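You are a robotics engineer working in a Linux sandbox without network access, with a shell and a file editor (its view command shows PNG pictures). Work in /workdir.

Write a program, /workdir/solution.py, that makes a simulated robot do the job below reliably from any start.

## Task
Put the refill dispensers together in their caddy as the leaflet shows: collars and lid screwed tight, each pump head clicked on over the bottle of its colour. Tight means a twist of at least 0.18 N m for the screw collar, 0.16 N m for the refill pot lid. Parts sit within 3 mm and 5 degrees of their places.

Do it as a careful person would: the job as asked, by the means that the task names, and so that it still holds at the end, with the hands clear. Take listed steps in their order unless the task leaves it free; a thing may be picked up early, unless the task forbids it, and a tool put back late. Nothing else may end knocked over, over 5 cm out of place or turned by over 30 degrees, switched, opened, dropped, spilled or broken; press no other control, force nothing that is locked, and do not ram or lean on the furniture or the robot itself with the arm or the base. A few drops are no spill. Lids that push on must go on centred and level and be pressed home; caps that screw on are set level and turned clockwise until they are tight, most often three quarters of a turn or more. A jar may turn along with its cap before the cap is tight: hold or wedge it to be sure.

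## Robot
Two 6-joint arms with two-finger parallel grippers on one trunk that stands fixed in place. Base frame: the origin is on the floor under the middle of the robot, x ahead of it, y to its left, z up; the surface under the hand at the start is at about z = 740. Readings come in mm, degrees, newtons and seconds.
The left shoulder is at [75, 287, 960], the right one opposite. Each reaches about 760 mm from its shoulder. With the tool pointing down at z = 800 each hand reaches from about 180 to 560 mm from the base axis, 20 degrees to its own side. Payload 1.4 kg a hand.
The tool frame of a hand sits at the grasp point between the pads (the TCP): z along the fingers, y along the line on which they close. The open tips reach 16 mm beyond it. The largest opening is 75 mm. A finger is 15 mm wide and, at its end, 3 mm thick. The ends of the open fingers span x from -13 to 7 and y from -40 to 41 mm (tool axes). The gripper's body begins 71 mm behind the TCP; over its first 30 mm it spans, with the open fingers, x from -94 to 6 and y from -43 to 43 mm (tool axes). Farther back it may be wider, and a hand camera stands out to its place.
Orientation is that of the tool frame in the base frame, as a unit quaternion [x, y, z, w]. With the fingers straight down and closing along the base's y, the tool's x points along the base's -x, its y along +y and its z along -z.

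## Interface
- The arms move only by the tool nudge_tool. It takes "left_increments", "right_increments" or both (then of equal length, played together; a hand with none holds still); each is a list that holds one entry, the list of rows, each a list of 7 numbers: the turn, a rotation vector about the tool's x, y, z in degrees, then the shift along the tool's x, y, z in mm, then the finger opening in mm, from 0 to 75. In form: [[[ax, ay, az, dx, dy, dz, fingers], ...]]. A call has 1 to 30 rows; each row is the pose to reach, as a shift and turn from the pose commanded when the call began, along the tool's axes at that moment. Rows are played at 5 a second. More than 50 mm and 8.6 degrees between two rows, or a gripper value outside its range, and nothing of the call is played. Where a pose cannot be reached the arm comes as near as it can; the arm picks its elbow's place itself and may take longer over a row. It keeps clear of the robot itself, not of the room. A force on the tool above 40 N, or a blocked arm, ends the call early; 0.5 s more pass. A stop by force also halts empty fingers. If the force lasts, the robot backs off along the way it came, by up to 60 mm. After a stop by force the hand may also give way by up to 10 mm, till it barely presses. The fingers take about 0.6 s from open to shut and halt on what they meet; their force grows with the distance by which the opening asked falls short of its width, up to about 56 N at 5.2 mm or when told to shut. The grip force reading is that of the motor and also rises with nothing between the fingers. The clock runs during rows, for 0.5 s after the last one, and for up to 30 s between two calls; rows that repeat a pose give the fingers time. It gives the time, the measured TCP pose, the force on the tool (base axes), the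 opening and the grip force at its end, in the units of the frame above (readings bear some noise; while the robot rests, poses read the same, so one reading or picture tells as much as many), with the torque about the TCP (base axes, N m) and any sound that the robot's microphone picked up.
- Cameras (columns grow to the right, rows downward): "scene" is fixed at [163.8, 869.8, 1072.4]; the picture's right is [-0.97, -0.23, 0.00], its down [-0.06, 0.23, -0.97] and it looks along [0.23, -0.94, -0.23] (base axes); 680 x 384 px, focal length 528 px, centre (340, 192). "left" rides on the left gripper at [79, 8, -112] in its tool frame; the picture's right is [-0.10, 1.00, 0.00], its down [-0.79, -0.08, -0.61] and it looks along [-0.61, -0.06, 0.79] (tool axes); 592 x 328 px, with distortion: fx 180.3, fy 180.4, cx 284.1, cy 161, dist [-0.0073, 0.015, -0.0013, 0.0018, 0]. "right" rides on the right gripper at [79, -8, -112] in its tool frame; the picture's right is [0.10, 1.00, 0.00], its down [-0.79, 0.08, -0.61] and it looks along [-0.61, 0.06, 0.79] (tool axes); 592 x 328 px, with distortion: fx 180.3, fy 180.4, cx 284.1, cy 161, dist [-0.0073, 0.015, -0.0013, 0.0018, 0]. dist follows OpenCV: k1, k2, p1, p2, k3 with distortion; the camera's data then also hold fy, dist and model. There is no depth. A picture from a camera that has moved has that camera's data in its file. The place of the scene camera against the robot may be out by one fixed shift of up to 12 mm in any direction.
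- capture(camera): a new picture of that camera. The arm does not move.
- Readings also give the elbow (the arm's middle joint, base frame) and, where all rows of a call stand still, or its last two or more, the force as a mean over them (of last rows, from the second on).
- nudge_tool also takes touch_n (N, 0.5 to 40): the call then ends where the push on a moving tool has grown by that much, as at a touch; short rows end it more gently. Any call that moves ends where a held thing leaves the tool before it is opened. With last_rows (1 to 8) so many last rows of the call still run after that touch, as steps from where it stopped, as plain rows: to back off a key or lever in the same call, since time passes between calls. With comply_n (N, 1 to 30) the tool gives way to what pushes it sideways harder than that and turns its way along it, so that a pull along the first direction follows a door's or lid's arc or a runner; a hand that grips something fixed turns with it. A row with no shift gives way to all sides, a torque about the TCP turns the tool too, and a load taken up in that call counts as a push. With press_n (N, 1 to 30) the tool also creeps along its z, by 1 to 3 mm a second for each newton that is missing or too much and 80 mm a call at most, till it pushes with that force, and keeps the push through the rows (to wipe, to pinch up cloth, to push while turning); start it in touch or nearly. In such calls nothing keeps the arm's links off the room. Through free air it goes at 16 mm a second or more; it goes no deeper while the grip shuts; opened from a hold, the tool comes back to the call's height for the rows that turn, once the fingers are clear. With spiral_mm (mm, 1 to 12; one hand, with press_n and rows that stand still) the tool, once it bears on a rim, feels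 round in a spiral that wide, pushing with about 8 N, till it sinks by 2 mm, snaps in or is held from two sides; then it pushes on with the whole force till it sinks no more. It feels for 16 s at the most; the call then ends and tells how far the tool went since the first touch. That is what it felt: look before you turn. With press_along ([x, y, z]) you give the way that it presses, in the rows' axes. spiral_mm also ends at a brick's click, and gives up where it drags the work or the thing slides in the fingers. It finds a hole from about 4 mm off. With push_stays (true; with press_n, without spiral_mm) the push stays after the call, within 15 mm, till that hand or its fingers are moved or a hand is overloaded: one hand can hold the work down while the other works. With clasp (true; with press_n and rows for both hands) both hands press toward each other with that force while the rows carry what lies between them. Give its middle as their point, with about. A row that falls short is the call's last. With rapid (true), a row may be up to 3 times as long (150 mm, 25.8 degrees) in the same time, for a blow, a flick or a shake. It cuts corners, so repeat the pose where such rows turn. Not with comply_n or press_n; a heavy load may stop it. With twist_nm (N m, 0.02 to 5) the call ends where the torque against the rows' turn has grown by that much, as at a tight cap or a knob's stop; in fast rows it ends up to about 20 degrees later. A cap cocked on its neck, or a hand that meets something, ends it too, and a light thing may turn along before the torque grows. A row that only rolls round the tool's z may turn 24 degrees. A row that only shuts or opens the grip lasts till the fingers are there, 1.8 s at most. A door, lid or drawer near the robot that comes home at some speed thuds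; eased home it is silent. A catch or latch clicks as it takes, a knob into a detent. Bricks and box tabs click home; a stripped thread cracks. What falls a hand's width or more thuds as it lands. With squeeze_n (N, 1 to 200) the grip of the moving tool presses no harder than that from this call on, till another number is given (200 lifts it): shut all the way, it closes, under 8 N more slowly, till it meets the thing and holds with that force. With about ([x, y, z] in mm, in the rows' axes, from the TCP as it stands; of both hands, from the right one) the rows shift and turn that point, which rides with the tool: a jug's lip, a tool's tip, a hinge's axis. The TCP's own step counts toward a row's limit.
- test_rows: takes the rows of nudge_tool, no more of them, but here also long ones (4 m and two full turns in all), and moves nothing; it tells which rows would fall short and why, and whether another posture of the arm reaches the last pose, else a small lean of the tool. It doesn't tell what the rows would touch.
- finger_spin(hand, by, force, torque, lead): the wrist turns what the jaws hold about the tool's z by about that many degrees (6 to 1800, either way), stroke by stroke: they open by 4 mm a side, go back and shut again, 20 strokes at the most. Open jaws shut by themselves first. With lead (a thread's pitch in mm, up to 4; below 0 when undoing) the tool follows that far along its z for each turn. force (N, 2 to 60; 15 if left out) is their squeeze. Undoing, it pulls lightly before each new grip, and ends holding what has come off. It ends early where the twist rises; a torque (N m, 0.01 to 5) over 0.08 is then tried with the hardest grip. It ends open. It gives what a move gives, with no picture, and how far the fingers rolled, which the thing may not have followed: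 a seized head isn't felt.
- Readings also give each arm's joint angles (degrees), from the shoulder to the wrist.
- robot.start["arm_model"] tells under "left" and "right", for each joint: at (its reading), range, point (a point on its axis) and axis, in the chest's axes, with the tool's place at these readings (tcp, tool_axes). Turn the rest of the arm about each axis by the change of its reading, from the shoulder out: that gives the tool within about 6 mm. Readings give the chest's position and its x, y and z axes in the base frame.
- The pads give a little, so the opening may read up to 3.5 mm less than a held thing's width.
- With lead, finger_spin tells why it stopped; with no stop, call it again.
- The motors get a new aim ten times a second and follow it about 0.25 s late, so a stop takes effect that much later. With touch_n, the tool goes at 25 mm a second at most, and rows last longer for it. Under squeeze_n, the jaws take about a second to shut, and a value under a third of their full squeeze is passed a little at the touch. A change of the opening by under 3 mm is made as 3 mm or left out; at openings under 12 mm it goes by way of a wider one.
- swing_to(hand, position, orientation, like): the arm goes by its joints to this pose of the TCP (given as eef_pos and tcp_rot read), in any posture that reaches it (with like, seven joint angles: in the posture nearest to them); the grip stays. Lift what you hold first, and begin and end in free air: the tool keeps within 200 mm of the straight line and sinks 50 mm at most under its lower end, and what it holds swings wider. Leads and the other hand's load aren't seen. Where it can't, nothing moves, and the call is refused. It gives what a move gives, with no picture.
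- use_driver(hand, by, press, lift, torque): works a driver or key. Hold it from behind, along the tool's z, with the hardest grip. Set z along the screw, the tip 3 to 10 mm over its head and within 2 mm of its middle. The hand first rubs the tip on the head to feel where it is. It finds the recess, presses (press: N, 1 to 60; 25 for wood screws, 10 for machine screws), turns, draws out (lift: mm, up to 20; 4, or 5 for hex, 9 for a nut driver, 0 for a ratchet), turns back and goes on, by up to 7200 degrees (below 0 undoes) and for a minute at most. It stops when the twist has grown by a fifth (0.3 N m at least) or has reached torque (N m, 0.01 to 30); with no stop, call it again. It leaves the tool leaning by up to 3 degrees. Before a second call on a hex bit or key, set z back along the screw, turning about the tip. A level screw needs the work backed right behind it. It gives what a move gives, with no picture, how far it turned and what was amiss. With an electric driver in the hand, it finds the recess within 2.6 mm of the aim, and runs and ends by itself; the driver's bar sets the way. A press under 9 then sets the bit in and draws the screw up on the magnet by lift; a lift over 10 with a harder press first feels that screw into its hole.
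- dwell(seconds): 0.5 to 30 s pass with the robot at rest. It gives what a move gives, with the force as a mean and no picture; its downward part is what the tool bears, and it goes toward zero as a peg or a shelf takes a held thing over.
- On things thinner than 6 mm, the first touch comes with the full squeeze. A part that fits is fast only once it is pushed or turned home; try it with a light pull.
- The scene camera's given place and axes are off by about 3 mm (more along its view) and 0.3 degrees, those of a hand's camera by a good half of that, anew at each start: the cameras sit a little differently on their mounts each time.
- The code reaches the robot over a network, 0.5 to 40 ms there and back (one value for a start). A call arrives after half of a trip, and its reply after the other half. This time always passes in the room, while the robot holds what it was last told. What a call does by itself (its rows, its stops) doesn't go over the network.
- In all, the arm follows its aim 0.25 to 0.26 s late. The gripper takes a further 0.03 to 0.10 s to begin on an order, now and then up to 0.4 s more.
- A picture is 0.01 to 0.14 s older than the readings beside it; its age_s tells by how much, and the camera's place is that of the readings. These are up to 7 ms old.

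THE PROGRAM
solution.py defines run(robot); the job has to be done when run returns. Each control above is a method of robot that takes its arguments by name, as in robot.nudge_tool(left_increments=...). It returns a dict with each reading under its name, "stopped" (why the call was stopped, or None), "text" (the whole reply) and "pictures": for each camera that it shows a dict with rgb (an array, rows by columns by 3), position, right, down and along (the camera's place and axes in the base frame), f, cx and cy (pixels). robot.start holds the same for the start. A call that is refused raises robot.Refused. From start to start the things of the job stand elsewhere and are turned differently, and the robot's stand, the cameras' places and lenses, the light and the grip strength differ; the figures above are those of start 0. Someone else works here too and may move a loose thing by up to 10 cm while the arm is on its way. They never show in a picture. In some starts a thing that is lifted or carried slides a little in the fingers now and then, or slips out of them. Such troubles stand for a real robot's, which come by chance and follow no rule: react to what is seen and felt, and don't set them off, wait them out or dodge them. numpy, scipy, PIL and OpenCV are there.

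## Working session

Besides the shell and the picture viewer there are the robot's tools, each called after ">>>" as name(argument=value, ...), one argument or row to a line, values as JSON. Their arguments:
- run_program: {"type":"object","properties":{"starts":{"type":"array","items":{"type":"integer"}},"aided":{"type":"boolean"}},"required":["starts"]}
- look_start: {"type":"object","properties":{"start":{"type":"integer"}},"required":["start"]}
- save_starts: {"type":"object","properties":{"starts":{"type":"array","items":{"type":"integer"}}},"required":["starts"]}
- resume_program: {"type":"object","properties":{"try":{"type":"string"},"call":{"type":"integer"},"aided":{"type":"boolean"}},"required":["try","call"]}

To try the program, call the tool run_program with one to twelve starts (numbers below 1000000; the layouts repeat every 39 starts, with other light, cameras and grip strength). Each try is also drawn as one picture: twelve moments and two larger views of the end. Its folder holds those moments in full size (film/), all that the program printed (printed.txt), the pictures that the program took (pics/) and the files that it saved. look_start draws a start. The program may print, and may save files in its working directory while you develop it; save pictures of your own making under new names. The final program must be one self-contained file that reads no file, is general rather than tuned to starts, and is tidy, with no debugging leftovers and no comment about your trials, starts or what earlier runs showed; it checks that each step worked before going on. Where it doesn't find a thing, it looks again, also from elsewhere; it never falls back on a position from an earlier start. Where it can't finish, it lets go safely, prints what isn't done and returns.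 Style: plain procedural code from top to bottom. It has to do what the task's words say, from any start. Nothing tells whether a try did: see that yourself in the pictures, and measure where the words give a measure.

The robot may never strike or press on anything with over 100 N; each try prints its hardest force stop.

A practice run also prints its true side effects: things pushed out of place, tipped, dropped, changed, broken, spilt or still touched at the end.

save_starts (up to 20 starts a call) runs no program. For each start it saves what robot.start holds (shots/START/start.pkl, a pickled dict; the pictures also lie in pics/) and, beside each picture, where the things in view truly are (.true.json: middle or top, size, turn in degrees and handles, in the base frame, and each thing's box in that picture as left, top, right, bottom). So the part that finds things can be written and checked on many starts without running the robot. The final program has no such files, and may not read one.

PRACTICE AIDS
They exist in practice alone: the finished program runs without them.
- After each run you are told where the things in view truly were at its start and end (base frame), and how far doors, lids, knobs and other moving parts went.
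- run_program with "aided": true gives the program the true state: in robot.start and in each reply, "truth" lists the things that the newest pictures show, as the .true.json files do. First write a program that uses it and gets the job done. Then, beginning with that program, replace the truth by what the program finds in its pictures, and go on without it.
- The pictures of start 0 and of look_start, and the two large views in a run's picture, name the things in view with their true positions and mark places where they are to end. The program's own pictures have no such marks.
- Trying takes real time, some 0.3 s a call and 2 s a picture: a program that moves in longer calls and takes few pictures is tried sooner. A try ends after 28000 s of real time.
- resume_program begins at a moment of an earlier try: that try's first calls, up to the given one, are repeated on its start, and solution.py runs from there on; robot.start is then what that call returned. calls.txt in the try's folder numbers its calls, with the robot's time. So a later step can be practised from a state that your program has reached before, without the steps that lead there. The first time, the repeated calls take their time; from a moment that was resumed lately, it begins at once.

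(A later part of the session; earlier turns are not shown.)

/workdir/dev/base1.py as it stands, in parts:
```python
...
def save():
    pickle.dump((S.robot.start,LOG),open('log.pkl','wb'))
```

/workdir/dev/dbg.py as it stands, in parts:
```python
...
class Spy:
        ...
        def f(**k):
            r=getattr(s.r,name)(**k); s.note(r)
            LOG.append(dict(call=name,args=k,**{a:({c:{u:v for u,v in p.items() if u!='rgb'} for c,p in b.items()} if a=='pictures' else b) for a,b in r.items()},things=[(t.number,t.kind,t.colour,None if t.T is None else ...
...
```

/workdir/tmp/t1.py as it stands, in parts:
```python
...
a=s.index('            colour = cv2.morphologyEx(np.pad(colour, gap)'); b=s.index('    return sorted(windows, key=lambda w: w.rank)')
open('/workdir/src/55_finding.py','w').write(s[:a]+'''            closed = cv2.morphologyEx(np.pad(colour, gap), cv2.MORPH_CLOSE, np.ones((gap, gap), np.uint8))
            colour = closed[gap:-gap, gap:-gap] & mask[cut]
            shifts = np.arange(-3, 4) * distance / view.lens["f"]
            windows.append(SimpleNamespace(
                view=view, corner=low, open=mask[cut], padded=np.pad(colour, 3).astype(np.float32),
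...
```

>>> run_program(
  starts=[78041,78042,78043,78078,78070,78052],
  aided=true,
)

```text
start 78041: the program ran to its end; ended at 1709 s after 851 calls; force stops 0; side effects: none; picture: runs/059_start78041/film.png
truly, at the start (base frame, mm): bottle caddy middle [420.0, 30.0, 755.0], turned -161.0 degrees; cleanser dispenser middle [444.0, 173.0, 795.0], turned -123.0 degrees; pump insert middle [480.0, -235.0, 812.0], turned -90.0 degrees; toner dispenser middle [452.0, 295.0, 795.0], turned 29.0 degrees; pump insert middle [480.0, -305.0, 812.0], turned -90.0 degrees; lotion dispenser middle [570.0, 224.0, 787.0], turned -70.0 degrees; pump insert middle [480.0, -375.0, 812.0], turned -90.0 degrees; refill pot middle [370.0, 290.0, 776.0], turned -90.0 degrees; screw collar middle [410.0, -235.0, 756.0], turned -90.0 degrees; pump head middle [359.0, -253.0, 757.0], turned 95.0 degrees; screw collar middle [413.0, -281.0, 756.0], turned -10.0 degrees; pump head middle [433.0, -386.0, 757.0], turned -110.0 degrees; screw collar middle [573.0, -331.0, 748.0], turned -74.0 degrees; pump head middle [308.0, -422.0, 749.0], turned -143.0 degrees; refill pot lid middle [376.0, 216.0, 756.0], turned -73.0 degrees; bottle board middle [415.0, 250.0, 745.0], turned -90.0 degrees
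truly, at the end (base frame, mm): bottle caddy middle [313.0, -18.0, 755.0], turned 89.0 degrees; cleanser dispenser middle [311.0, -111.0, 795.0], turned -90.0 degrees; pump insert middle [311.0, -112.0, 816.0], turned -108.0 degrees; toner dispenser middle [312.0, -49.0, 795.0], turned -90.0 degrees; pump insert middle [312.0, -50.0, 816.0], turned -78.0 degrees; lotion dispenser middle [314.0, 13.0, 795.0], turned -180.0 degrees; pump insert middle [313.0, 12.0, 816.0], turned -73.0 degrees; refill pot middle [315.0, 75.0, 776.0], turned 177.0 degrees; screw collar middle [311.0, -111.0, 838.0], turned 143.0 degrees; pump head middle [320.0, -112.0, 871.0], turned 87.0 degrees; screw collar middle [312.0, -49.0, 838.0], turned -153.0 degrees; pump head middle [320.0, -50.0, 871.0], turned 87.0 degrees; screw collar middle [314.0, 13.0, 838.0], turned -4.0 degrees; pump head middle [322.0, 11.0, 871.0], turned 87.0 degrees; refill pot lid middle [315.0, 75.0, 801.0], turned 155.0 degrees; pump board middle [415.0, -305.0, 789.0], turned -90.0 degrees
[615] INJECT green 17
[658] INJECT blue -15
[675] INJECT blue 23
[716] INJECT pink 19
[851] All done.

start 78042: the program ran to its end; ended at 1659 s after 891 calls; force stops 0; side effects: none; picture: runs/059_start78042/film.png
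truly, at the start (base frame, mm): bottle caddy middle [406.0, 44.0, 755.0], turned 10.0 degrees; cleanser dispenser middle [505.0, 281.0, 795.0], turned 166.0 degrees; pump insert middle [480.0, -135.0, 812.0], turned -90.0 degrees; toner dispenser middle [437.0, 420.0, 795.0], turned -109.0 degrees; pump insert middle [480.0, -205.0, 812.0], turned -90.0 degrees; lotion dispenser middle [478.0, 358.0, 795.0], turned -80.0 degrees; pump insert middle [480.0, -275.0, 812.0], turned -90.0 degrees; refill pot middle [383.0, 381.0, 776.0], turned -80.0 degrees; screw collar middle [410.0, -135.0, 756.0], turned -90.0 degrees; pump head middle [531.0, -217.0, 749.0], turned -94.0 degrees; screw collar middle [567.0, -296.0, 748.0], turned 175.0 degrees; pump head middle [338.0, -210.0, 757.0], turned -162.0 degrees; screw collar middle [397.0, -297.0, 756.0], turned 79.0 degrees; pump head middle [303.0, -91.0, 749.0], turned 82.0 degrees; refill pot lid middle [412.0, 321.0, 756.0], turned -107.0 degrees; bottle board middle [434.0, 349.0, 745.0], turned -80.0 degrees
truly, at the end (base frame, mm): bottle caddy middle [309.0, 79.0, 755.0], turned 90.0 degrees; cleanser dispenser middle [309.0, -14.0, 795.0], turned -178.0 degrees; toner dispenser middle [309.0, 48.0, 795.0], turned 89.0 degrees; lotion dispenser middle [309.0, 110.0, 795.0], turned 179.0 degrees; pump insert middle [308.0, -15.0, 816.0], turned -73.0 degrees; refill pot middle [309.0, 172.0, 776.0], turned -2.0 degrees; screw collar middle [309.0, 48.0, 838.0], turned 102.0 degrees; pump head middle [317.0, -15.0, 871.0], turned 88.0 degrees; screw collar middle [309.0, 110.0, 838.0], turned 151.0 degrees; pump head middle [317.0, 48.0, 871.0], turned 92.0 degrees; screw collar middle [309.0, -14.0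, 838.0], turned 134.0 degrees; pump head middle [317.0, 109.0, 871.0], turned 91.0 degrees; refill pot lid middle [309.0, 172.0, 801.0], turned 107.0 degrees; bottle board middle [434.0, 349.0, 745.0], turned -80.0 degrees; pump board middle [419.0, -206.0, 789.0], turned -91.0 degrees; pyjama shorts middle [606.0, -466.0, 774.0], its own corners (two of the hem, then the upper outer ends) [[616.0, -421.0, 741.0], [487.0, -430.0, 741.0], [488.0, -534.0, 745.0], [636.0, -560.0, 742.0]], the middle of its top edge [530.0, -487.0, 741.0], 18% lying open
[594] INJECT green 28
[613] INJECT green 25
[658] INJECT blue -23
[706] INJECT pink -21
[891] All done.

start 78043: the program ran to its end; ended at 1883 s after 971 calls; force stops 0; side effects: none; picture: runs/059_start78043/film.png
truly, at the start (base frame, mm): bottle caddy middle [429.0, 4.0, 755.0], turned -148.0 degrees; cleanser dispenser middle [460.0, 235.0, 795.0], turned -90.0 degrees; pump insert middle [480.0, -185.0, 812.0], turned -90.0 degrees; toner dispenser middle [460.0, 365.0, 795.0], turned -90.0 degrees; pump insert middle [480.0, -255.0, 812.0], turned -90.0 degrees; lotion dispenser middle [561.0, 308.0, 787.0], turned 66.0 degrees; pump insert middle [480.0, -325.0, 812.0], turned -90.0 degrees; refill pot middle [370.0, 340.0, 776.0], turned -90.0 degrees; screw collar middle [342.0, -197.0, 756.0], turned 33.0 degrees; pump head middle [347.0, -255.0, 757.0], turned -90.0 degrees; screw collar middle [434.0, -275.0, 756.0], turned 147.0 degrees; pump head middle [559.0, -359.0, 749.0], turned -69.0 degrees; screw collar middle [574.0, -233.0, 748.0], turned -174.0 degrees; pump head middle [323.0, -387.0, 749.0], turned 17.0 degrees; refill pot lid middle [539.0, 170.0, 748.0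], turned 52.0 degrees; bottle board middle [415.0, 300.0, 745.0], turned -90.0 degrees
truly, at the end (base frame, mm): bottle caddy middle [314.0, 15.0, 755.0], turned 90.0 degrees; cleanser dispenser middle [314.0, -78.0, 795.0], turned -91.0 degrees; pump insert middle [314.0, 46.0, 816.0], turned -81.0 degrees; toner dispenser middle [314.0, -16.0, 795.0], turned 179.0 degrees; pump insert middle [313.0, -16.0, 816.0], turned -82.0 degrees; lotion dispenser middle [314.0, 46.0, 795.0], turned 2.0 degrees; pump insert middle [315.0, -78.0, 816.0], turned -93.0 degrees; refill pot middle [313.0, 108.0, 776.0], turned 179.0 degrees; screw collar middle [314.0, -78.0, 838.0], turned -3.0 degrees; pump head middle [323.0, -78.0, 871.0], turned 92.0 degrees; screw collar middle [314.0, -16.0, 838.0], turned 156.0 degrees; pump head middle [322.0, -16.0, 871.0], turned 92.0 degrees; screw collar middle [314.0, 46.0, 838.0], turned -101.0 degrees; pump head middle [322.0, 45.0, 871.0], turned 89.0 degrees; refill pot lid middle [313.0, 108.0, 801.0], turned 2.0 degrees; pump board middle [415.0, -255.0, 789.0], turned -90.0 degrees
[603] the green head on its bottle: it is not where it was
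[622] INJECT green -28
[646] INJECT green -26
[650] the green head on its bottle: there is no free way
[671] INJECT green -27
[714] INJECT blue -28
[714] the blue head on its bottle: the caddy is out of reach
[735] INJECT blue -26
[735] the blue head on its bottle: the caddy is out of reach
[756] INJECT blue -22
[756] the blue head on its bottle: the caddy is out of reach
[777] INJECT blue -18
[782] the blue head on its bottle: a pose is out of reach
[803] INJECT blue -13
[845] INJECT pink 14
[971] All done.

start 78078: the program ran to its end; ended at 1646 s after 888 calls; force stops 0; side effects: none; picture: runs/059_start78078/film.png
truly, at the start (base frame, mm): bottle caddy middle [355.0, 92.0, 755.0], turned 122.0 degrees; cleanser dispenser middle [424.0, 272.0, 796.0], turned -136.0 degrees; pump insert middle [412.0, -140.0, 812.0], turned -86.0 degrees; toner dispenser middle [410.0, 415.0, 795.0], turned -90.0 degrees; pump insert middle [417.0, -210.0, 812.0], turned -86.0 degrees; lotion dispenser middle [518.0, 269.0, 787.0], turned -94.0 degrees; pump insert middle [421.0, -279.0, 812.0], turned -86.0 degrees; refill pot middle [299.0, 331.0, 776.0], turned -112.0 degrees; screw collar middle [342.0, -145.0, 756.0], turned -86.0 degrees; pump head middle [351.0, -293.0, 757.0], turned -136.0 degrees; screw collar middle [526.0, -304.0, 748.0], turned -88.0 degrees; pump head middle [347.0, -232.0, 757.0], turned 159.0 degrees; screw collar middle [513.0, -156.0, 748.0], turned -93.0 degrees; pump head middle [246.0, -131.0, 757.0], turned -86.0 degrees; refill pot lid middle [430.0, 351.0, 756.0], turned -168.0 degrees; pump board middle [352.0, -214.0, 789.0], turned -86.0 degrees
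truly, at the end (base frame, mm): bottle caddy middle [322.0, 58.0, 755.0], turned 90.0 degrees; cleanser dispenser middle [323.0, -35.0, 795.0], turned -88.0 degrees; pump insert middle [322.0, -35.0, 816.0], turned -89.0 degrees; toner dispenser middle [323.0, 27.0, 795.0], turned -178.0 degrees; pump insert middle [323.0, 27.0, 816.0], turned -94.0 degrees; lotion dispenser middle [322.0, 90.0, 795.0], turned 179.0 degrees; pump insert middle [322.0, 90.0, 816.0], turned -69.0 degrees; refill pot middle [321.0, 151.0, 776.0], turned -91.0 degrees; screw collar middle [323.0, -35.0, 838.0], turned 94.0 degrees; pump head middle [331.0, -35.0, 871.0], turned 89.0 degrees; screw collar middle [322.0, 90.0, 838.0], turned -134.0 degrees; pump head middle [332.0, 27.0, 871.0], turned 89.0 degrees; screw collar middle [323.0, 27.0, 838.0], turned 140.0 degrees; pump head middle [331.0, 91.0, 871.0], turned 92.0 degrees; refill pot lid middle [321.0, 151.0, 801.0], turned 45.0 degrees; bottle board middle [365.0, 350.0, 745.0], turned -90.0 degrees
[571] INJECT green 23
[626] INJECT blue 24
[688] INJECT pink 26
[691] the pink head on its bottle: there is no free way
[715] INJECT pink -29
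[888] All done.

start 78070: the program ran to its end; ended at 1813 s after 973 calls; force stops 0; side effects: none; picture: runs/059_start78070/film.png
truly, at the start (base frame, mm): bottle caddy middle [404.0, 190.0, 755.0], turned 159.0 degrees; cleanser dispenser middle [394.0, 441.0, 795.0], turned 106.0 degrees; pump insert middle [480.0, -85.0, 812.0], turned -90.0 degrees; toner dispenser middle [460.0, 465.0, 795.0], turned -90.0 degrees; pump insert middle [480.0, -155.0, 812.0], turned -90.0 degrees; lotion dispenser middle [485.0, 366.0, 795.0], turned -69.0 degrees; pump insert middle [480.0, -225.0, 812.0], turned -90.0 degrees; refill pot middle [575.0, 396.0, 768.0], turned 133.0 degrees; screw collar middle [410.0, -85.0, 756.0], turned -90.0 degrees; pump head middle [347.0, -155.0, 757.0], turned -90.0 degrees; screw collar middle [334.0, -247.0, 756.0], turned 66.0 degrees; pump head middle [567.0, -231.0, 749.0], turned -139.0 degrees; screw collar middle [566.0, -128.0, 748.0], turned 13.0 degrees; pump head middle [520.0, -282.0, 749.0], turned -98.0 degrees; refill pot lid middle [382.0, 329.0, 756.0], turned -120.0 degrees; bottle board middle [415.0, 400.0, 745.0], turned -90.0 degrees
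truly, at the end (base frame, mm): bottle caddy middle [299.0, 108.0, 755.0], turned 90.0 degrees; cleanser dispenser middle [299.0, 15.0, 795.0], turned 90.0 degrees; pump insert middle [299.0, 139.0, 816.0], turned -80.0 degrees; toner dispenser middle [299.0, 77.0, 795.0], turned 178.0 degrees; lotion dispenser middle [300.0, 139.0, 795.0], turned -90.0 degrees; pump insert middle [299.0, 14.0, 816.0], turned -89.0 degrees; refill pot middle [300.0, 201.0, 776.0], turned 179.0 degrees; screw collar middle [299.0, 77.0, 838.0], turned 65.0 degrees; pump head middle [307.0, 14.0, 871.0], turned 89.0 degrees; screw collar middle [299.0, 15.0, 838.0], turned 44.0 degrees; pump head middle [308.0, 78.0, 871.0], turned 92.0 degrees; screw collar middle [300.0, 139.0, 838.0], turned -39.0 degrees; pump head middle [307.0, 139.0, 871.0], turned 89.0 degrees; refill pot lid middle [300.0, 201.0, 801.0], turned 126.0 degrees; bottle board middle [415.0, 400.0, 745.0], turned -90.0 degrees; pump board middle [418.0, -156.0, 789.0], turned -90.0 degrees
[629] INJECT green -31
[629] the green head on its bottle: the caddy is out of reach
[653] INJECT green 31
[701] INJECT blue 18
[723] INJECT blue -23
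[777] INJECT pink 25
[799] INJECT pink 25
[817] INJECT pink 24
[973] All done.

start 78052: the program ran to its end; ended at 1473 s after 761 calls; force stops 0; side effects: none; picture: runs/059_start78052/film.png
truly, at the start (base frame, mm): bottle caddy middle [421.0, -12.0, 755.0], turned 52.0 degrees; cleanser dispenser middle [560.0, 244.0, 787.0], turned -139.0 degrees; pump insert middle [480.0, -235.0, 812.0], turned -90.0 degrees; toner dispenser middle [460.0, 315.0, 795.0], turned -90.0 degrees; pump insert middle [480.0, -305.0, 812.0], turned -90.0 degrees; lotion dispenser middle [372.0, 184.0, 795.0], turned -144.0 degrees; pump insert middle [480.0, -375.0, 812.0], turned -90.0 degrees; refill pot middle [345.0, 290.0, 777.0], turned -114.0 degrees; screw collar middle [377.0, -225.0, 756.0], turned -1.0 degrees; pump head middle [343.0, -353.0, 757.0], turned 43.0 degrees; screw collar middle [577.0, -348.0, 748.0], turned -79.0 degrees; pump head middle [563.0, -278.0, 749.0], turned 120.0 degrees; screw collar middle [412.0, -285.0, 756.0], turned 7.0 degrees; pump head middle [329.0, -239.0, 757.0], turned 175.0 degrees; refill pot lid middle [445.0, 169.0, 756.0], turned -46.0 degrees; pump board middle [415.0, -305.0, 789.0], turned -90.0 degrees
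truly, at the end (base frame, mm): bottle caddy middle [321.0, -22.0, 755.0], turned 80.0 degrees; cleanser dispenser middle [305.0, -113.0, 795.0], turned 168.0 degrees; pump insert middle [326.0, 8.0, 816.0], turned -98.0 degrees; toner dispenser middle [316.0, -52.0, 795.0], turned 171.0 degrees; pump insert middle [315.0, -52.0, 816.0], turned -86.0 degrees; lotion dispenser middle [327.0, 9.0, 795.0], turned -102.0 degrees; pump insert middle [305.0, -114.0, 816.0], turned -71.0 degrees; refill pot middle [338.0, 70.0, 776.0], turned 168.0 degrees; screw collar middle [305.0, -113.0, 838.0], turned -96.0 degrees; pump head middle [313.0, -115.0, 871.0], turned 83.0 degrees; screw collar middle [327.0, 9.0, 838.0], turned -144.0 degrees; pump head middle [324.0, -54.0, 871.0], turned 79.0 degrees; screw collar middle [316.0, -52.0, 838.0], turned -136.0 degrees; pump head middle [335.0, 7.0, 871.0], turned 82.0 degrees; refill pot lid middle [338.0, 70.0, 801.0], turned -140.0 degrees; pump board middle [415.0, -305.0, 789.0], turned -90.0 degrees
[571] INJECT green -15
[609] INJECT blue 26
[645] INJECT pink -23
[761] All done.
```

```bash
cd /workdir && export OMP_NUM_THREADS=1 OPENBLAS_NUM_THREADS=1; python3 dev/final.py && cp solution.py final_060.py && diff final_056.py final_060.py
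```

```text
2340 lines
attributes never read {'number'}
long lines 0
1346c1346
<     yaws = (0, -8, 8) if thing.kind in ("head", *JARS) and spread[5] > 2 else (0,)
---
>     yaws = (0, -8, 8) if thing.kind in JARS and spread[5] > 2 or thing.kind == "head" and spread[5] > 5 else (0,)
1361a1362,1374
> def fit_nozzle(head, view, contrast):
>     """Turns an upright head's pose to the streak of its colour that leads out from it; tells whether one is seen."""
>     turns = np.arange(-82, 83, 2)
>     top = np.array([radius * heading(angle) for angle in range(0, 360, 45) for radius in (2, 5)]) + 17 * UP
>     spokes = np.array([heading(turn - 90) for turn in turns])[:, None] * np.arange(15, 25)[:, None] + 14 * UP
>     own, seen = (sample(vivid(view), project(view.lens, view.camera, apply(head.T, part))) for part in (top, spokes))
>     unlike = np.linalg.norm((seen - np.median(own, 0)) * [1, 1, 1, 0.15], axis=2)
>     alike = np.exp(-(unlike / (np.median(unlike) / 2 + 3)) ** 2).mean(1)
>     streak = np.convolve(alike[11:-11] - np.maximum(alike[:-22], alike[22:]), np.ones(5) / 5, "same")
>     head.T = head.T @ pose([0, 0, 0], rot_z(turns[11 + streak.argmax()]))
>     return streak.max() > contrast and refit(head, [view], [0.5, 0.5, 1, 1, 1, 2])
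> 
> 
2175c2188
<     for angle, allowed in ((None, 3.2), (0, 3.2), (50, 5)):
---
>     for angle, allowed, contrast in ((None, 3.2, 0.55), (0, 3.2, 0.4), (50, 5, 0.3)):
2179a2193
>         seen = seen and (thing.kind != "head" or fit_nozzle(thing, view, contrast))
```

>>> run_program(
  starts=[78117,78118,78119,78120,78121,78122,78123,78124,78125,78126,78127,78128],
)

```text
start 78117: the program ran to its end; ended at 1686 s after 887 calls; force stops 0; side effects: none; picture: runs/060_start78117/film.png
truly, at the start (base frame, mm): bottle caddy middle [355.0, 92.0, 755.0], turned 122.0 degrees; cleanser dispenser middle [424.0, 272.0, 796.0], turned -136.0 degrees; pump insert middle [412.0, -140.0, 812.0], turned -86.0 degrees; toner dispenser middle [410.0, 415.0, 795.0], turned -90.0 degrees; pump insert middle [417.0, -210.0, 812.0], turned -86.0 degrees; lotion dispenser middle [518.0, 269.0, 787.0], turned -94.0 degrees; pump insert middle [421.0, -279.0, 812.0], turned -86.0 degrees; refill pot middle [299.0, 331.0, 776.0], turned -112.0 degrees; screw collar middle [342.0, -145.0, 756.0], turned -86.0 degrees; pump head middle [351.0, -293.0, 757.0], turned -136.0 degrees; screw collar middle [526.0, -304.0, 748.0], turned -88.0 degrees; pump head middle [347.0, -232.0, 757.0], turned 159.0 degrees; screw collar middle [513.0, -156.0, 748.0], turned -93.0 degrees; pump head middle [246.0, -131.0, 757.0], turned -86.0 degrees; refill pot lid middle [430.0, 351.0, 756.0], turned -168.0 degrees; pump board middle [352.0, -214.0, 789.0], turned -86.0 degrees
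truly, at the end (base frame, mm): bottle caddy middle [321.0, 59.0, 755.0], turned 91.0 degrees; cleanser dispenser middle [323.0, -34.0, 795.0], turned -90.0 degrees; pump insert middle [323.0, -34.0, 816.0], turned -83.0 degrees; toner dispenser middle [321.0, 28.0, 795.0], turned 180.0 degrees; pump insert middle [322.0, 27.0, 816.0], turned -101.0 degrees; lotion dispenser middle [321.0, 89.0, 795.0], turned -179.0 degrees; pump insert middle [320.0, 89.0, 816.0], turned -64.0 degrees; refill pot middle [320.0, 152.0, 776.0], turned -91.0 degrees; screw collar middle [323.0, -34.0, 838.0], turned 88.0 degrees; pump head middle [332.0, -34.0, 871.0], turned 90.0 degrees; screw collar middle [321.0, 89.0, 838.0], turned -141.0 degrees; pump head middle [330.0, 27.0, 871.0], turned 90.0 degrees; screw collar middle [321.0, 28.0, 838.0], turned 122.0 degrees; pump head middle [329.0, 89.0, 871.0], turned 91.0 degrees; refill pot lid middle [320.0, 152.0, 801.0], turned 38.0 degrees; bottle board middle [365.0, 350.0, 745.0], turned -90.0 degrees
the pink head on its bottle: the arm has fallen short
All done.

start 78118: the program ran to its end; ended at 1611 s after 795 calls; force stops 0; side effects: none; picture: runs/060_start78118/film.png
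truly, at the start (base frame, mm): bottle caddy middle [431.0, 27.0, 755.0], turned -43.0 degrees; cleanser dispenser middle [597.0, 172.0, 787.0], turned -46.0 degrees; pump insert middle [522.0, -178.0, 812.0], turned -91.0 degrees; toner dispenser middle [503.0, 345.0, 795.0], turned -12.0 degrees; pump insert middle [521.0, -248.0, 812.0], turned -91.0 degrees; lotion dispenser middle [627.0, 336.0, 787.0], turned 25.0 degrees; pump insert middle [521.0, -318.0, 812.0], turned -91.0 degrees; refill pot middle [511.0, 270.0, 776.0], turned 66.0 degrees; screw collar middle [470.0, -167.0, 756.0], turned -64.0 degrees; pump head middle [444.0, -244.0, 757.0], turned -36.0 degrees; screw collar middle [620.0, -348.0, 748.0], turned 56.0 degrees; pump head middle [380.0, -299.0, 757.0], turned -101.0 degrees; screw collar middle [608.0, -213.0, 748.0], turned -77.0 degrees; pump head middle [409.0, -153.0, 757.0], turned -100.0 degrees; refill pot lid middle [431.0, 300.0, 756.0], turned -47.0 degrees; bottle board middle [465.0, 300.0, 745.0], turned -90.0 degrees
truly, at the end (base frame, mm): bottle caddy middle [317.0, 24.0, 755.0], turned 90.0 degrees; cleanser dispenser middle [318.0, -69.0, 795.0], turned -90.0 degrees; pump insert middle [317.0, 54.0, 816.0], turned -91.0 degrees; toner dispenser middle [317.0, -7.0, 795.0], turned -90.0 degrees; pump insert middle [317.0, -7.0, 816.0], turned -90.0 degrees; lotion dispenser middle [317.0, 55.0, 795.0], turned -90.0 degrees; pump insert middle [318.0, -69.0, 816.0], turned -75.0 degrees; refill pot middle [316.0, 117.0, 776.0], turned 179.0 degrees; screw collar middle [318.0, -69.0, 838.0], turned 145.0 degrees; pump head middle [326.0, -69.0, 871.0], turned 91.0 degrees; screw collar middle [317.0, 55.0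, 838.0], turned 22.0 degrees; pump head middle [326.0, -7.0, 871.0], turned 90.0 degrees; screw collar middle [317.0, -7.0, 838.0], turned -17.0 degrees; pump head middle [326.0, 54.0, 871.0], turned 90.0 degrees; refill pot lid middle [316.0, 117.0, 801.0], turned -177.0 degrees; bottle board middle [465.0, 300.0, 745.0], turned -90.0 degrees
the pink head on its bottle: it is not where it was
All done.

start 78119: the program ran to its end; ended at 1578 s after 784 calls; force stops 0; side effects: none; picture: runs/060_start78119/film.png
truly, at the start (base frame, mm): bottle caddy middle [420.0, 30.0, 755.0], turned -161.0 degrees; cleanser dispenser middle [444.0, 173.0, 795.0], turned -123.0 degrees; pump insert middle [480.0, -235.0, 812.0], turned -90.0 degrees; toner dispenser middle [452.0, 295.0, 795.0], turned 29.0 degrees; pump insert middle [480.0, -305.0, 812.0], turned -90.0 degrees; lotion dispenser middle [570.0, 224.0, 787.0], turned -70.0 degrees; pump insert middle [480.0, -375.0, 812.0], turned -90.0 degrees; refill pot middle [370.0, 290.0, 776.0], turned -90.0 degrees; screw collar middle [410.0, -235.0, 756.0], turned -90.0 degrees; pump head middle [358.0, -253.0, 757.0], turned 95.0 degrees; screw collar middle [413.0, -281.0, 756.0], turned -10.0 degrees; pump head middle [433.0, -386.0, 757.0], turned -110.0 degrees; screw collar middle [572.0, -331.0, 748.0], turned -74.0 degrees; pump head middle [308.0, -422.0, 749.0], turned -143.0 degrees; refill pot lid middle [376.0, 216.0, 756.0], turned -73.0 degrees; bottle board middle [415.0, 250.0, 745.0], turned -90.0 degrees
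truly, at the end (base frame, mm): bottle caddy middle [313.0, -19.0, 755.0], turned 89.0 degrees; cleanser dispenser middle [311.0, -113.0, 795.0], turned -92.0 degrees; pump insert middle [312.0, -112.0, 816.0], turned -107.0 degrees; toner dispenser middle [313.0, -51.0, 795.0], turned -91.0 degrees; pump insert middle [313.0, -50.0, 816.0], turned -74.0 degrees; lotion dispenser middle [313.0, 11.0, 795.0], turned 177.0 degrees; pump insert middle [313.0, 11.0, 816.0], turned -71.0 degrees; refill pot middle [314.0, 74.0, 776.0], turned 177.0 degrees; screw collar middle [311.0, -113.0, 838.0], turned 138.0 degrees; pump head middle [320.0, -112.0, 871.0], turned 90.0 degrees; screw collar middle [313.0, -51.0, 838.0], turned -165.0 degrees; pump head middle [321.0, -50.0, 871.0], turned 89.0 degrees; screw collar middle [313.0, 11.0, 838.0], turned -1.0 degrees; pump head middle [321.0, 11.0, 871.0], turned 90.0 degrees; refill pot lid middle [314.0, 74.0, 801.0], turned 160.0 degrees; pump board middle [415.0, -305.0, 789.0], turned -90.0 degrees
All done.

start 78120: the program ran to its end; ended at 1601 s after 812 calls; force stops 0; side effects: none; picture: runs/060_start78120/film.png
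truly, at the start (base frame, mm): bottle caddy middle [406.0, 44.0, 755.0], turned 10.0 degrees; cleanser dispenser middle [505.0, 281.0, 795.0], turned 166.0 degrees; pump insert middle [480.0, -135.0, 812.0], turned -90.0 degrees; toner dispenser middle [437.0, 420.0, 795.0], turned -109.0 degrees; pump insert middle [480.0, -205.0, 812.0], turned -90.0 degrees; lotion dispenser middle [478.0, 357.0, 795.0], turned -80.0 degrees; pump insert middle [480.0, -275.0, 812.0], turned -90.0 degrees; refill pot middle [383.0, 381.0, 776.0], turned -80.0 degrees; screw collar middle [410.0, -135.0, 756.0], turned -90.0 degrees; pump head middle [531.0, -217.0, 749.0], turned -94.0 degrees; screw collar middle [567.0, -296.0, 748.0], turned 175.0 degrees; pump head middle [338.0, -210.0, 757.0], turned -162.0 degrees; screw collar middle [397.0, -297.0, 756.0], turned 79.0 degrees; pump head middle [303.0, -91.0, 749.0], turned 82.0 degrees; refill pot lid middle [412.0, 321.0, 756.0], turned -107.0 degrees; pump board middle [415.0, -205.0, 789.0], turned -90.0 degrees
truly, at the end (base frame, mm): bottle caddy middle [308.0, 65.0, 755.0], turned 90.0 degrees; cleanser dispenser middle [309.0, -28.0, 795.0], turned 179.0 degrees; pump insert middle [308.0, 96.0, 816.0], turned -101.0 degrees; toner dispenser middle [308.0, 34.0, 795.0], turned 89.0 degrees; pump insert middle [308.0, 34.0, 816.0], turned -104.0 degrees; lotion dispenser middle [308.0, 96.0, 795.0], turned -180.0 degrees; pump insert middle [309.0, -28.0, 816.0], turned -70.0 degrees; refill pot middle [308.0, 158.0, 776.0], turned -1.0 degrees; screw collar middle [308.0, 34.0, 838.0], turned 105.0 degrees; pump head middle [317.0, -27.0, 871.0], turned 90.0 degrees; screw collar middle [308.0, 96.0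, 838.0], turned 145.0 degrees; pump head middle [317.0, 34.0, 871.0], turned 92.0 degrees; screw collar middle [309.0, -28.0, 838.0], turned 140.0 degrees; pump head middle [317.0, 96.0, 871.0], turned 90.0 degrees; refill pot lid middle [308.0, 158.0, 801.0], turned 112.0 degrees; bottle board middle [434.0, 349.0, 745.0], turned -80.0 degrees
All done.

start 78121: the program ran to its end; ended at 1523 s after 768 calls; force stops 0; side effects: none; picture: runs/060_start78121/film.png
truly, at the start (base frame, mm): bottle caddy middle [429.0, 3.0, 755.0], turned -148.0 degrees; cleanser dispenser middle [460.0, 235.0, 795.0], turned -90.0 degrees; pump insert middle [480.0, -185.0, 812.0], turned -90.0 degrees; toner dispenser middle [460.0, 365.0, 795.0], turned -90.0 degrees; pump insert middle [480.0, -255.0, 812.0], turned -90.0 degrees; lotion dispenser middle [561.0, 307.0, 787.0], turned 66.0 degrees; pump insert middle [480.0, -325.0, 812.0], turned -90.0 degrees; refill pot middle [370.0, 340.0, 776.0], turned -90.0 degrees; screw collar middle [342.0, -197.0, 756.0], turned 33.0 degrees; pump head middle [346.0, -255.0, 757.0], turned -90.0 degrees; screw collar middle [434.0, -275.0, 756.0], turned 146.0 degrees; pump head middle [558.0, -359.0, 749.0], turned -69.0 degrees; screw collar middle [574.0, -233.0, 748.0], turned -174.0 degrees; pump head middle [323.0, -387.0, 749.0], turned 17.0 degrees; refill pot lid middle [539.0, 170.0, 748.0], turned 52.0 degrees; bottle board middle [415.0, 300.0, 745.0], turned -90.0 degrees
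truly, at the end (base frame, mm): bottle caddy middle [315.0, 16.0, 755.0], turned 90.0 degrees; cleanser dispenser middle [315.0, -77.0, 795.0], turned -90.0 degrees; pump insert middle [315.0, 48.0, 816.0], turned -91.0 degrees; toner dispenser middle [315.0, -15.0, 795.0], turned 180.0 degrees; pump insert middle [315.0, -15.0, 816.0], turned -82.0 degrees; lotion dispenser middle [315.0, 47.0, 795.0], turned 0.0 degrees; pump insert middle [315.0, -78.0, 816.0], turned -90.0 degrees; refill pot middle [315.0, 109.0, 776.0], turned 178.0 degrees; screw collar middle [315.0, -77.0, 838.0], turned 19.0 degrees; pump head middle [323.0, -78.0, 871.0], turned 89.0 degrees; screw collar middle [315.0, -15.0, 838.0], turned 176.0 degrees; pump head middle [323.0, -15.0, 871.0], turned 88.0 degrees; screw collar middle [315.0, 47.0, 838.0], turned -94.0 degrees; pump head middle [323.0, 48.0, 871.0], turned 90.0 degrees; refill pot lid middle [315.0, 109.0, 801.0], turned 158.0 degrees; pump board middle [415.0, -255.0, 789.0], turned -90.0 degrees
a collar on the green bottle: it is not where it was
All done.

start 78122: the program ran to its end; ended at 1548 s after 781 calls; force stops 0; side effects: none; picture: runs/060_start78122/film.png
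truly, at the start (base frame, mm): bottle caddy middle [443.0, 62.0, 755.0], turned -95.0 degrees; cleanser dispenser middle [460.0, 285.0, 795.0], turned -90.0 degrees; pump insert middle [480.0, -135.0, 812.0], turned -90.0 degrees; toner dispenser middle [460.0, 415.0, 795.0], turned -90.0 degrees; pump insert middle [480.0, -205.0, 812.0], turned -90.0 degrees; lotion dispenser middle [571.0, 306.0, 787.0], turned 39.0 degrees; pump insert middle [480.0, -275.0, 812.0], turned -90.0 degrees; refill pot middle [389.0, 383.0, 776.0], turned 100.0 degrees; screw collar middle [410.0, -135.0, 756.0], turned -90.0 degrees; pump head middle [375.0, -203.0, 757.0], turned 147.0 degrees; screw collar middle [435.0, -201.0, 756.0], turned -96.0 degrees; pump head middle [347.0, -275.0, 757.0], turned -90.0 degrees; screw collar middle [423.0, -284.0, 756.0], turned 42.0 degrees; pump head middle [303.0, -174.0, 749.0], turned 61.0 degrees; refill pot lid middle [541.0, 226.0, 748.0], turned -99.0 degrees; pump board middle [415.0, -205.0, 789.0], turned -90.0 degrees
truly, at the end (base frame, mm): bottle caddy middle [319.0, 62.0, 755.0], turned 80.0 degrees; cleanser dispenser middle [304.0, -29.0, 795.0], turned -99.0 degrees; toner dispenser middle [314.0, 31.0, 795.0], turned 169.0 degrees; lotion dispenser middle [325.0, 93.0, 795.0], turned -98.0 degrees; pump insert middle [304.0, -30.0, 816.0], turned -89.0 degrees; refill pot middle [335.0, 154.0, 776.0], turned -11.0 degrees; screw collar middle [304.0, -29.0, 838.0], turned 124.0 degrees; pump head middle [313.0, -31.0, 871.0], turned 81.0 degrees; screw collar middle [325.0, 93.0, 838.0], turned -99.0 degrees; pump head middle [323.0, 29.0, 871.0], turned 81.0 degrees; screw collar middle [314.0, 31.0, 838.0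], turned -66.0 degrees; pump head middle [333.0, 91.0, 871.0], turned 81.0 degrees; refill pot lid middle [335.0, 154.0, 801.0], turned -157.0 degrees; bottle board middle [415.0, 350.0, 745.0], turned -90.0 degrees; pump board middle [415.0, -205.0, 789.0], turned -90.0 degrees; pyjama shorts middle [606.0, -467.0, 774.0], its own corners (two of the hem, then the upper outer ends) [[616.0, -421.0, 741.0], [487.0, -430.0, 741.0], [488.0, -534.0, 745.0], [636.0, -560.0, 742.0]], the middle of its top edge [530.0, -487.0, 741.0], 18% lying open
All done.

start 78123: the program ran to its end; ended at 1636 s after 812 calls; force stops 0; side effects: none; picture: runs/060_start78123/film.png
truly, at the start (base frame, mm): bottle caddy middle [471.0, -49.0, 755.0], turned -161.0 degrees; cleanser dispenser middle [616.0, 164.0, 787.0], turned 87.0 degrees; pump insert middle [527.0, -225.0, 812.0], turned -89.0 degrees; toner dispenser middle [488.0, 334.0, 795.0], turned -94.0 degrees; pump insert middle [528.0, -295.0, 812.0], turned -89.0 degrees; lotion dispenser middle [522.0, 215.0, 795.0], turned -144.0 degrees; pump insert middle [529.0, -365.0, 812.0], turned -89.0 degrees; refill pot middle [420.0, 290.0, 776.0], turned -90.0 degrees; screw collar middle [417.0, -217.0, 756.0], turned -28.0 degrees; pump head middle [438.0, -296.0, 757.0], turned -61.0 degrees; screw collar middle [385.0, -379.0, 756.0], turned 0.0 degrees; pump head middle [619.0, -314.0, 749.0], turned 57.0 degrees; screw collar middle [457.0, -345.0, 756.0], turned 32.0 degrees; pump head middle [366.0, -285.0, 757.0], turned -138.0 degrees; refill pot lid middle [431.0, 220.0, 756.0], turned -41.0 degrees; bottle board middle [465.0, 250.0, 745.0], turned -90.0 degrees
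truly, at the end (base frame, mm): bottle caddy middle [315.0, -16.0, 755.0], turned 93.0 degrees; cleanser dispenser middle [319.0, -109.0, 795.0], turned 2.0 degrees; pump insert middle [319.0, -109.0, 816.0], turned -103.0 degrees; toner dispenser middle [316.0, -47.0, 795.0], turned -178.0 degrees; pump insert middle [317.0, -47.0, 816.0], turned -75.0 degrees; lotion dispenser middle [313.0, 15.0, 795.0], turned -178.0 degrees; pump insert middle [312.0, 14.0, 816.0], turned -52.0 degrees; refill pot middle [310.0, 77.0, 776.0], turned 1.0 degrees; screw collar middle [316.0, -47.0, 838.0], turned -102.0 degrees; pump head middle [328.0, -109.0, 871.0], turned 93.0 degrees; screw collar middle [319.0, -109.0, 838.0], turned 27.0 degrees; pump head middle [325.0, -46.0, 871.0], turned 93.0 degrees; screw collar middle [313.0, 15.0, 838.0], turned 115.0 degrees; pump head middle [321.0, 15.0, 871.0], turned 92.0 degrees; refill pot lid middle [310.0, 77.0, 801.0], turned -178.0 degrees; pump board middle [463.0, -296.0, 789.0], turned -89.0 degrees
All done.

start 78124: the program ran to its end; ended at 1525 s after 786 calls; force stops 0; side effects: none; picture: runs/060_start78124/film.png
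truly, at the start (base frame, mm): bottle caddy middle [371.0, -110.0, 755.0], turned -171.0 degrees; cleanser dispenser middle [410.0, 135.0, 795.0], turned -90.0 degrees; pump insert middle [409.0, -259.0, 812.0], turned -88.0 degrees; toner dispenser middle [429.0, 283.0, 795.0], turned -95.0 degrees; pump insert middle [411.0, -329.0, 812.0], turned -88.0 degrees; lotion dispenser middle [521.0, 236.0, 787.0], turned 141.0 degrees; pump insert middle [413.0, -399.0, 812.0], turned -88.0 degrees; refill pot middle [320.0, 240.0, 776.0], turned -90.0 degrees; screw collar middle [308.0, -249.0, 756.0], turned -2.0 degrees; pump head middle [293.0, -388.0, 757.0], turned -53.0 degrees; screw collar middle [516.0, -405.0, 748.0], turned -37.0 degrees; pump head middle [509.0, -465.0, 749.0], turned 126.0 degrees; screw collar middle [519.0, -329.0, 748.0], turned -53.0 degrees; pump head middle [265.0, -255.0, 757.0], turned -166.0 degrees; refill pot lid middle [310.0, 143.0, 756.0], turned 163.0 degrees; pump board middle [346.0, -331.0, 789.0], turned -88.0 degrees
truly, at the end (base frame, mm): bottle caddy middle [297.0, -59.0, 755.0], turned 90.0 degrees; cleanser dispenser middle [297.0, -153.0, 795.0], turned 179.0 degrees; pump insert middle [297.0, -153.0, 816.0], turned -89.0 degrees; toner dispenser middle [297.0, -90.0, 795.0], turned 179.0 degrees; pump insert middle [296.0, -91.0, 816.0], turned -75.0 degrees; lotion dispenser middle [296.0, -28.0, 795.0], turned 90.0 degrees; pump insert middle [296.0, -29.0, 816.0], turned -60.0 degrees; refill pot middle [296.0, 34.0, 776.0], turned -92.0 degrees; screw collar middle [297.0, -153.0, 838.0], turned -60.0 degrees; pump head middle [305.0, -153.0, 871.0], turned 92.0 degrees; screw collar middle [297.0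, -90.0, 838.0], turned -2.0 degrees; pump head middle [305.0, -91.0, 871.0], turned 91.0 degrees; screw collar middle [296.0, -28.0, 838.0], turned -13.0 degrees; pump head middle [305.0, -29.0, 871.0], turned 90.0 degrees; refill pot lid middle [296.0, 34.0, 801.0], turned 57.0 degrees; pump board middle [346.0, -331.0, 789.0], turned -88.0 degrees
All done.

start 78125: the program ran to its end; ended at 1557 s after 754 calls; force stops 0; side effects: none; picture: runs/060_start78125/film.png
truly, at the start (base frame, mm): bottle caddy middle [440.0, -71.0, 755.0], turned -81.0 degrees; cleanser dispenser middle [507.0, 227.0, 787.0], turned -50.0 degrees; pump insert middle [429.0, -290.0, 812.0], turned -91.0 degrees; toner dispenser middle [378.0, 278.0, 795.0], turned 6.0 degrees; pump insert middle [427.0, -360.0, 812.0], turned -91.0 degrees; lotion dispenser middle [524.0, 155.0, 787.0], turned -118.0 degrees; pump insert middle [425.0, -430.0, 812.0], turned -91.0 degrees; refill pot middle [345.0, 213.0, 776.0], turned -118.0 degrees; screw collar middle [334.0, -279.0, 756.0], turned -31.0 degrees; pump head middle [294.0, -357.0, 757.0], turned -91.0 degrees; screw collar middle [499.0, -452.0, 748.0], turned 79.0 degrees; pump head middle [382.0, -332.0, 757.0], turned -115.0 degrees; screw collar middle [362.0, -394.0, 756.0], turned 76.0 degrees; pump head middle [274.0, -268.0, 757.0], turned 42.0 degrees; refill pot lid middle [324.0, 129.0, 756.0], turned 56.0 degrees; pump board middle [362.0, -358.0, 789.0], turned -91.0 degrees
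truly, at the end (base frame, mm): bottle caddy middle [344.0, -68.0, 755.0], turned 61.0 degrees; cleanser dispenser middle [300.0, -149.0, 795.0], turned -119.0 degrees; pump insert middle [359.0, -40.0, 816.0], turned -140.0 degrees; toner dispenser middle [329.0, -95.0, 795.0], turned -30.0 degrees; pump insert middle [329.0, -95.0, 816.0], turned -104.0 degrees; lotion dispenser middle [359.0, -40.0, 795.0], turned 151.0 degrees; pump insert middle [299.0, -149.0, 816.0], turned -86.0 degrees; refill pot middle [389.0, 14.0, 776.0], turned -30.0 degrees; screw collar middle [300.0, -149.0, 838.0], turned 171.0 degrees; pump head middle [307.0, -153.0, 871.0], turned 62.0 degrees; screw collar middle [359.0, -40.0, 838.0], turned 40.0 degrees; pump head middle [336.0, -100.0, 871.0], turned 61.0 degrees; screw collar middle [329.0, -95.0, 838.0], turned 177.0 degrees; pump head middle [367.0, -44.0, 871.0], turned 62.0 degrees; refill pot lid middle [389.0, 14.0, 801.0], turned -75.0 degrees; pump board middle [362.0, -358.0, 789.0], turned -91.0 degrees
a collar on the green bottle: it is not where it was
All done.

start 78126: the program ran to its end; ended at 1478 s after 772 calls; force stops 0; side effects: none; picture: runs/060_start78126/film.png
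truly, at the start (base frame, mm): bottle caddy middle [361.0, -5.0, 755.0], turned -5.0 degrees; cleanser dispenser middle [369.0, 214.0, 795.0], turned 65.0 degrees; pump insert middle [432.0, -190.0, 812.0], turned -95.0 degrees; toner dispenser middle [367.0, 353.0, 795.0], turned -178.0 degrees; pump insert middle [427.0, -260.0, 812.0], turned -95.0 degrees; lotion dispenser middle [290.0, 241.0, 795.0], turned -79.0 degrees; pump insert middle [421.0, -329.0, 812.0], turned -95.0 degrees; refill pot middle [504.0, 175.0, 768.0], turned 159.0 degrees; screw collar middle [327.0, -187.0, 756.0], turned 5.0 degrees; pump head middle [304.0, -277.0, 757.0], turned -96.0 degrees; screw collar middle [523.0, -325.0, 748.0], turned -6.0 degrees; pump head middle [380.0, -270.0, 757.0], turned 74.0 degrees; screw collar middle [351.0, -324.0, 756.0], turned -95.0 degrees; pump head middle [272.0, -203.0, 757.0], turned -58.0 degrees; refill pot lid middle [495.0, 311.0, 748.0], turned 94.0 degrees; bottle board middle [349.0, 289.0, 745.0], turned -89.0 degrees
truly, at the end (base frame, mm): bottle caddy middle [307.0, 28.0, 755.0], turned 88.0 degrees; cleanser dispenser middle [304.0, -65.0, 795.0], turned 88.0 degrees; pump insert middle [308.0, 60.0, 816.0], turned -64.0 degrees; toner dispenser middle [305.0, -3.0, 795.0], turned 88.0 degrees; pump insert middle [305.0, -3.0, 816.0], turned -92.0 degrees; lotion dispenser middle [308.0, 59.0, 795.0], turned -93.0 degrees; pump insert middle [304.0, -65.0, 816.0], turned -79.0 degrees; refill pot middle [310.0, 121.0, 776.0], turned -93.0 degrees; screw collar middle [304.0, -65.0, 838.0], turned -78.0 degrees; pump head middle [313.0, -65.0, 871.0], turned 88.0 degrees; screw collar middle [308.0, 59.0, 838.0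], turned -39.0 degrees; pump head middle [314.0, -3.0, 871.0], turned 89.0 degrees; screw collar middle [305.0, -3.0, 838.0], turned -19.0 degrees; pump head middle [316.0, 59.0, 871.0], turned 88.0 degrees; refill pot lid middle [310.0, 121.0, 801.0], turned -86.0 degrees; bottle board middle [349.0, 289.0, 745.0], turned -89.0 degrees
All done.

start 78127: the program ran to its end; ended at 1658 s after 852 calls; force stops 0; side effects: none; picture: runs/060_start78127/film.png
truly, at the start (base frame, mm): bottle caddy middle [464.0, -113.0, 755.0], turned 14.0 degrees; cleanser dispenser middle [508.0, 120.0, 795.0], turned -94.0 degrees; pump insert middle [530.0, -285.0, 812.0], turned -90.0 degrees; toner dispenser middle [510.0, 265.0, 795.0], turned -90.0 degrees; pump insert middle [530.0, -355.0, 812.0], turned -90.0 degrees; lotion dispenser middle [614.0, 145.0, 787.0], turned 1.0 degrees; pump insert middle [530.0, -425.0, 812.0], turned -90.0 degrees; refill pot middle [420.0, 240.0, 776.0], turned -90.0 degrees; screw collar middle [460.0, -285.0, 756.0], turned -90.0 degrees; pump head middle [381.0, -356.0, 757.0], turned -145.0 degrees; screw collar middle [460.0, -355.0, 756.0], turned -90.0 degrees; pump head middle [463.0, -406.0, 757.0], turned 23.0 degrees; screw collar middle [619.0, -371.0, 748.0], turned 129.0 degrees; pump head middle [375.0, -283.0, 757.0], turned 172.0 degrees; refill pot lid middle [420.0, 160.0, 756.0], turned -90.0 degrees; bottle board middle [465.0, 200.0, 745.0], turned -90.0 degrees
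truly, at the end (base frame, mm): bottle caddy middle [317.0, 2.0, 755.0], turned 101.0 degrees; cleanser dispenser middle [335.0, -89.0, 795.0], turned -77.0 degrees; pump insert middle [312.0, 32.0, 816.0], turned -65.0 degrees; toner dispenser middle [323.0, -29.0, 795.0], turned -167.0 degrees; pump insert middle [323.0, -29.0, 816.0], turned -65.0 degrees; lotion dispenser middle [311.0, 32.0, 795.0], turned -79.0 degrees; pump insert middle [334.0, -90.0, 816.0], turned -66.0 degrees; refill pot middle [299.0, 93.0, 776.0], turned 10.0 degrees; screw collar middle [323.0, -29.0, 838.0], turned 136.0 degrees; pump head middle [343.0, -88.0, 871.0], turned 100.0 degrees; screw collar middle [335.0, -89.0, 838.0], turned 16.0 degrees; pump head middle [331.0, -27.0, 871.0], turned 100.0 degrees; screw collar middle [311.0, 32.0, 838.0], turned 97.0 degrees; pump head middle [320.0, 33.0, 871.0], turned 102.0 degrees; refill pot lid middle [299.0, 93.0, 801.0], turned 154.0 degrees; pump board middle [465.0, -354.0, 789.0], turned -90.0 degrees
All done.

start 78128: the program ran to its end; ended at 1558 s after 811 calls; force stops 0; side effects: none; picture: runs/060_start78128/film.png
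truly, at the start (base frame, mm): bottle caddy middle [396.0, 42.0, 755.0], turned -155.0 degrees; cleanser dispenser middle [537.0, 223.0, 787.0], turned -15.0 degrees; pump insert middle [480.0, -135.0, 812.0], turned -90.0 degrees; toner dispenser middle [460.0, 415.0, 795.0], turned -90.0 degrees; pump insert middle [480.0, -205.0, 812.0], turned -90.0 degrees; lotion dispenser middle [564.0, 366.0, 787.0], turned -177.0 degrees; pump insert middle [480.0, -275.0, 812.0], turned -90.0 degrees; refill pot middle [370.0, 390.0, 776.0], turned -90.0 degrees; screw collar middle [410.0, -135.0, 756.0], turned -90.0 degrees; screw collar middle [410.0, -205.0, 756.0], turned -90.0 degrees; pump head middle [342.0, -219.0, 757.0], turned -70.0 degrees; screw collar middle [352.0, -299.0, 756.0], turned 137.0 degrees; pump head middle [294.0, -211.0, 749.0], turned -173.0 degrees; refill pot lid middle [438.0, 304.0, 756.0], turned 111.0 degrees; bottle board middle [415.0, 350.0, 745.0], turned -90.0 degrees; pump board middle [415.0, -205.0, 789.0], turned -90.0 degrees
truly, at the end (base frame, mm): bottle caddy middle [325.0, 54.0, 755.0], turned 88.0 degrees; cleanser dispenser middle [322.0, -38.0, 795.0], turned -2.0 degrees; pump insert middle [322.0, -39.0, 816.0], turned -109.0 degrees; toner dispenser middle [324.0, 23.0, 795.0], turned 178.0 degrees; pump insert middle [324.0, 23.0, 816.0], turned -91.0 degrees; lotion dispenser middle [326.0, 85.0, 795.0], turned 87.0 degrees; pump insert middle [325.0, 85.0, 816.0], turned -72.0 degrees; refill pot middle [327.0, 147.0, 776.0], turned 177.0 degrees; screw collar middle [324.0, 23.0, 838.0], turned -85.0 degrees; pump head middle [331.0, -39.0, 871.0], turned 89.0 degrees; screw collar middle [326.0, 85.0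, 838.0], turned -57.0 degrees; pump head middle [332.0, 23.0, 871.0], turned 89.0 degrees; screw collar middle [322.0, -38.0, 838.0], turned 41.0 degrees; pump head middle [334.0, 85.0, 871.0], turned 91.0 degrees; refill pot lid middle [327.0, 147.0, 801.0], turned -51.0 degrees; bottle board middle [415.0, 350.0, 745.0], turned -90.0 degrees
All done.
```

```bash
cd /workdir; cat > tmp/ends.py <<'E'
"""last right-hand picture that looks at the caddy with three heads on, for each try of a batch"""
import sys,glob,json
from PIL import Image, ImageDraw
ims=[]
for d in sorted(glob.glob(f'/workdir/runs/{sys.argv[1]}_start*')):
    fs=sorted(glob.glob(d+'/pics/*_right.png'),key=lambda f:int(f.split('/')[-1].split('_')[0]))
    im=Image.open(fs[-1]).convert('RGB').rotate(180).crop((150,120,500,328)).resize((320,190))
    ImageDraw.Draw(im).text((4,4),d.split('start')[-1],fill=(255,255,0)); ims.append(im)
sheet=Image.new('RGB',(1280,190*((len(ims)+3)//4)))
for i,im in enumerate(ims): sheet.paste(im,((i%4)*320,(i//4)*190))
sheet.save('/workdir/tmp/a.png')
E
python3 tmp/ends.py 060
```

```text
(no output)
```

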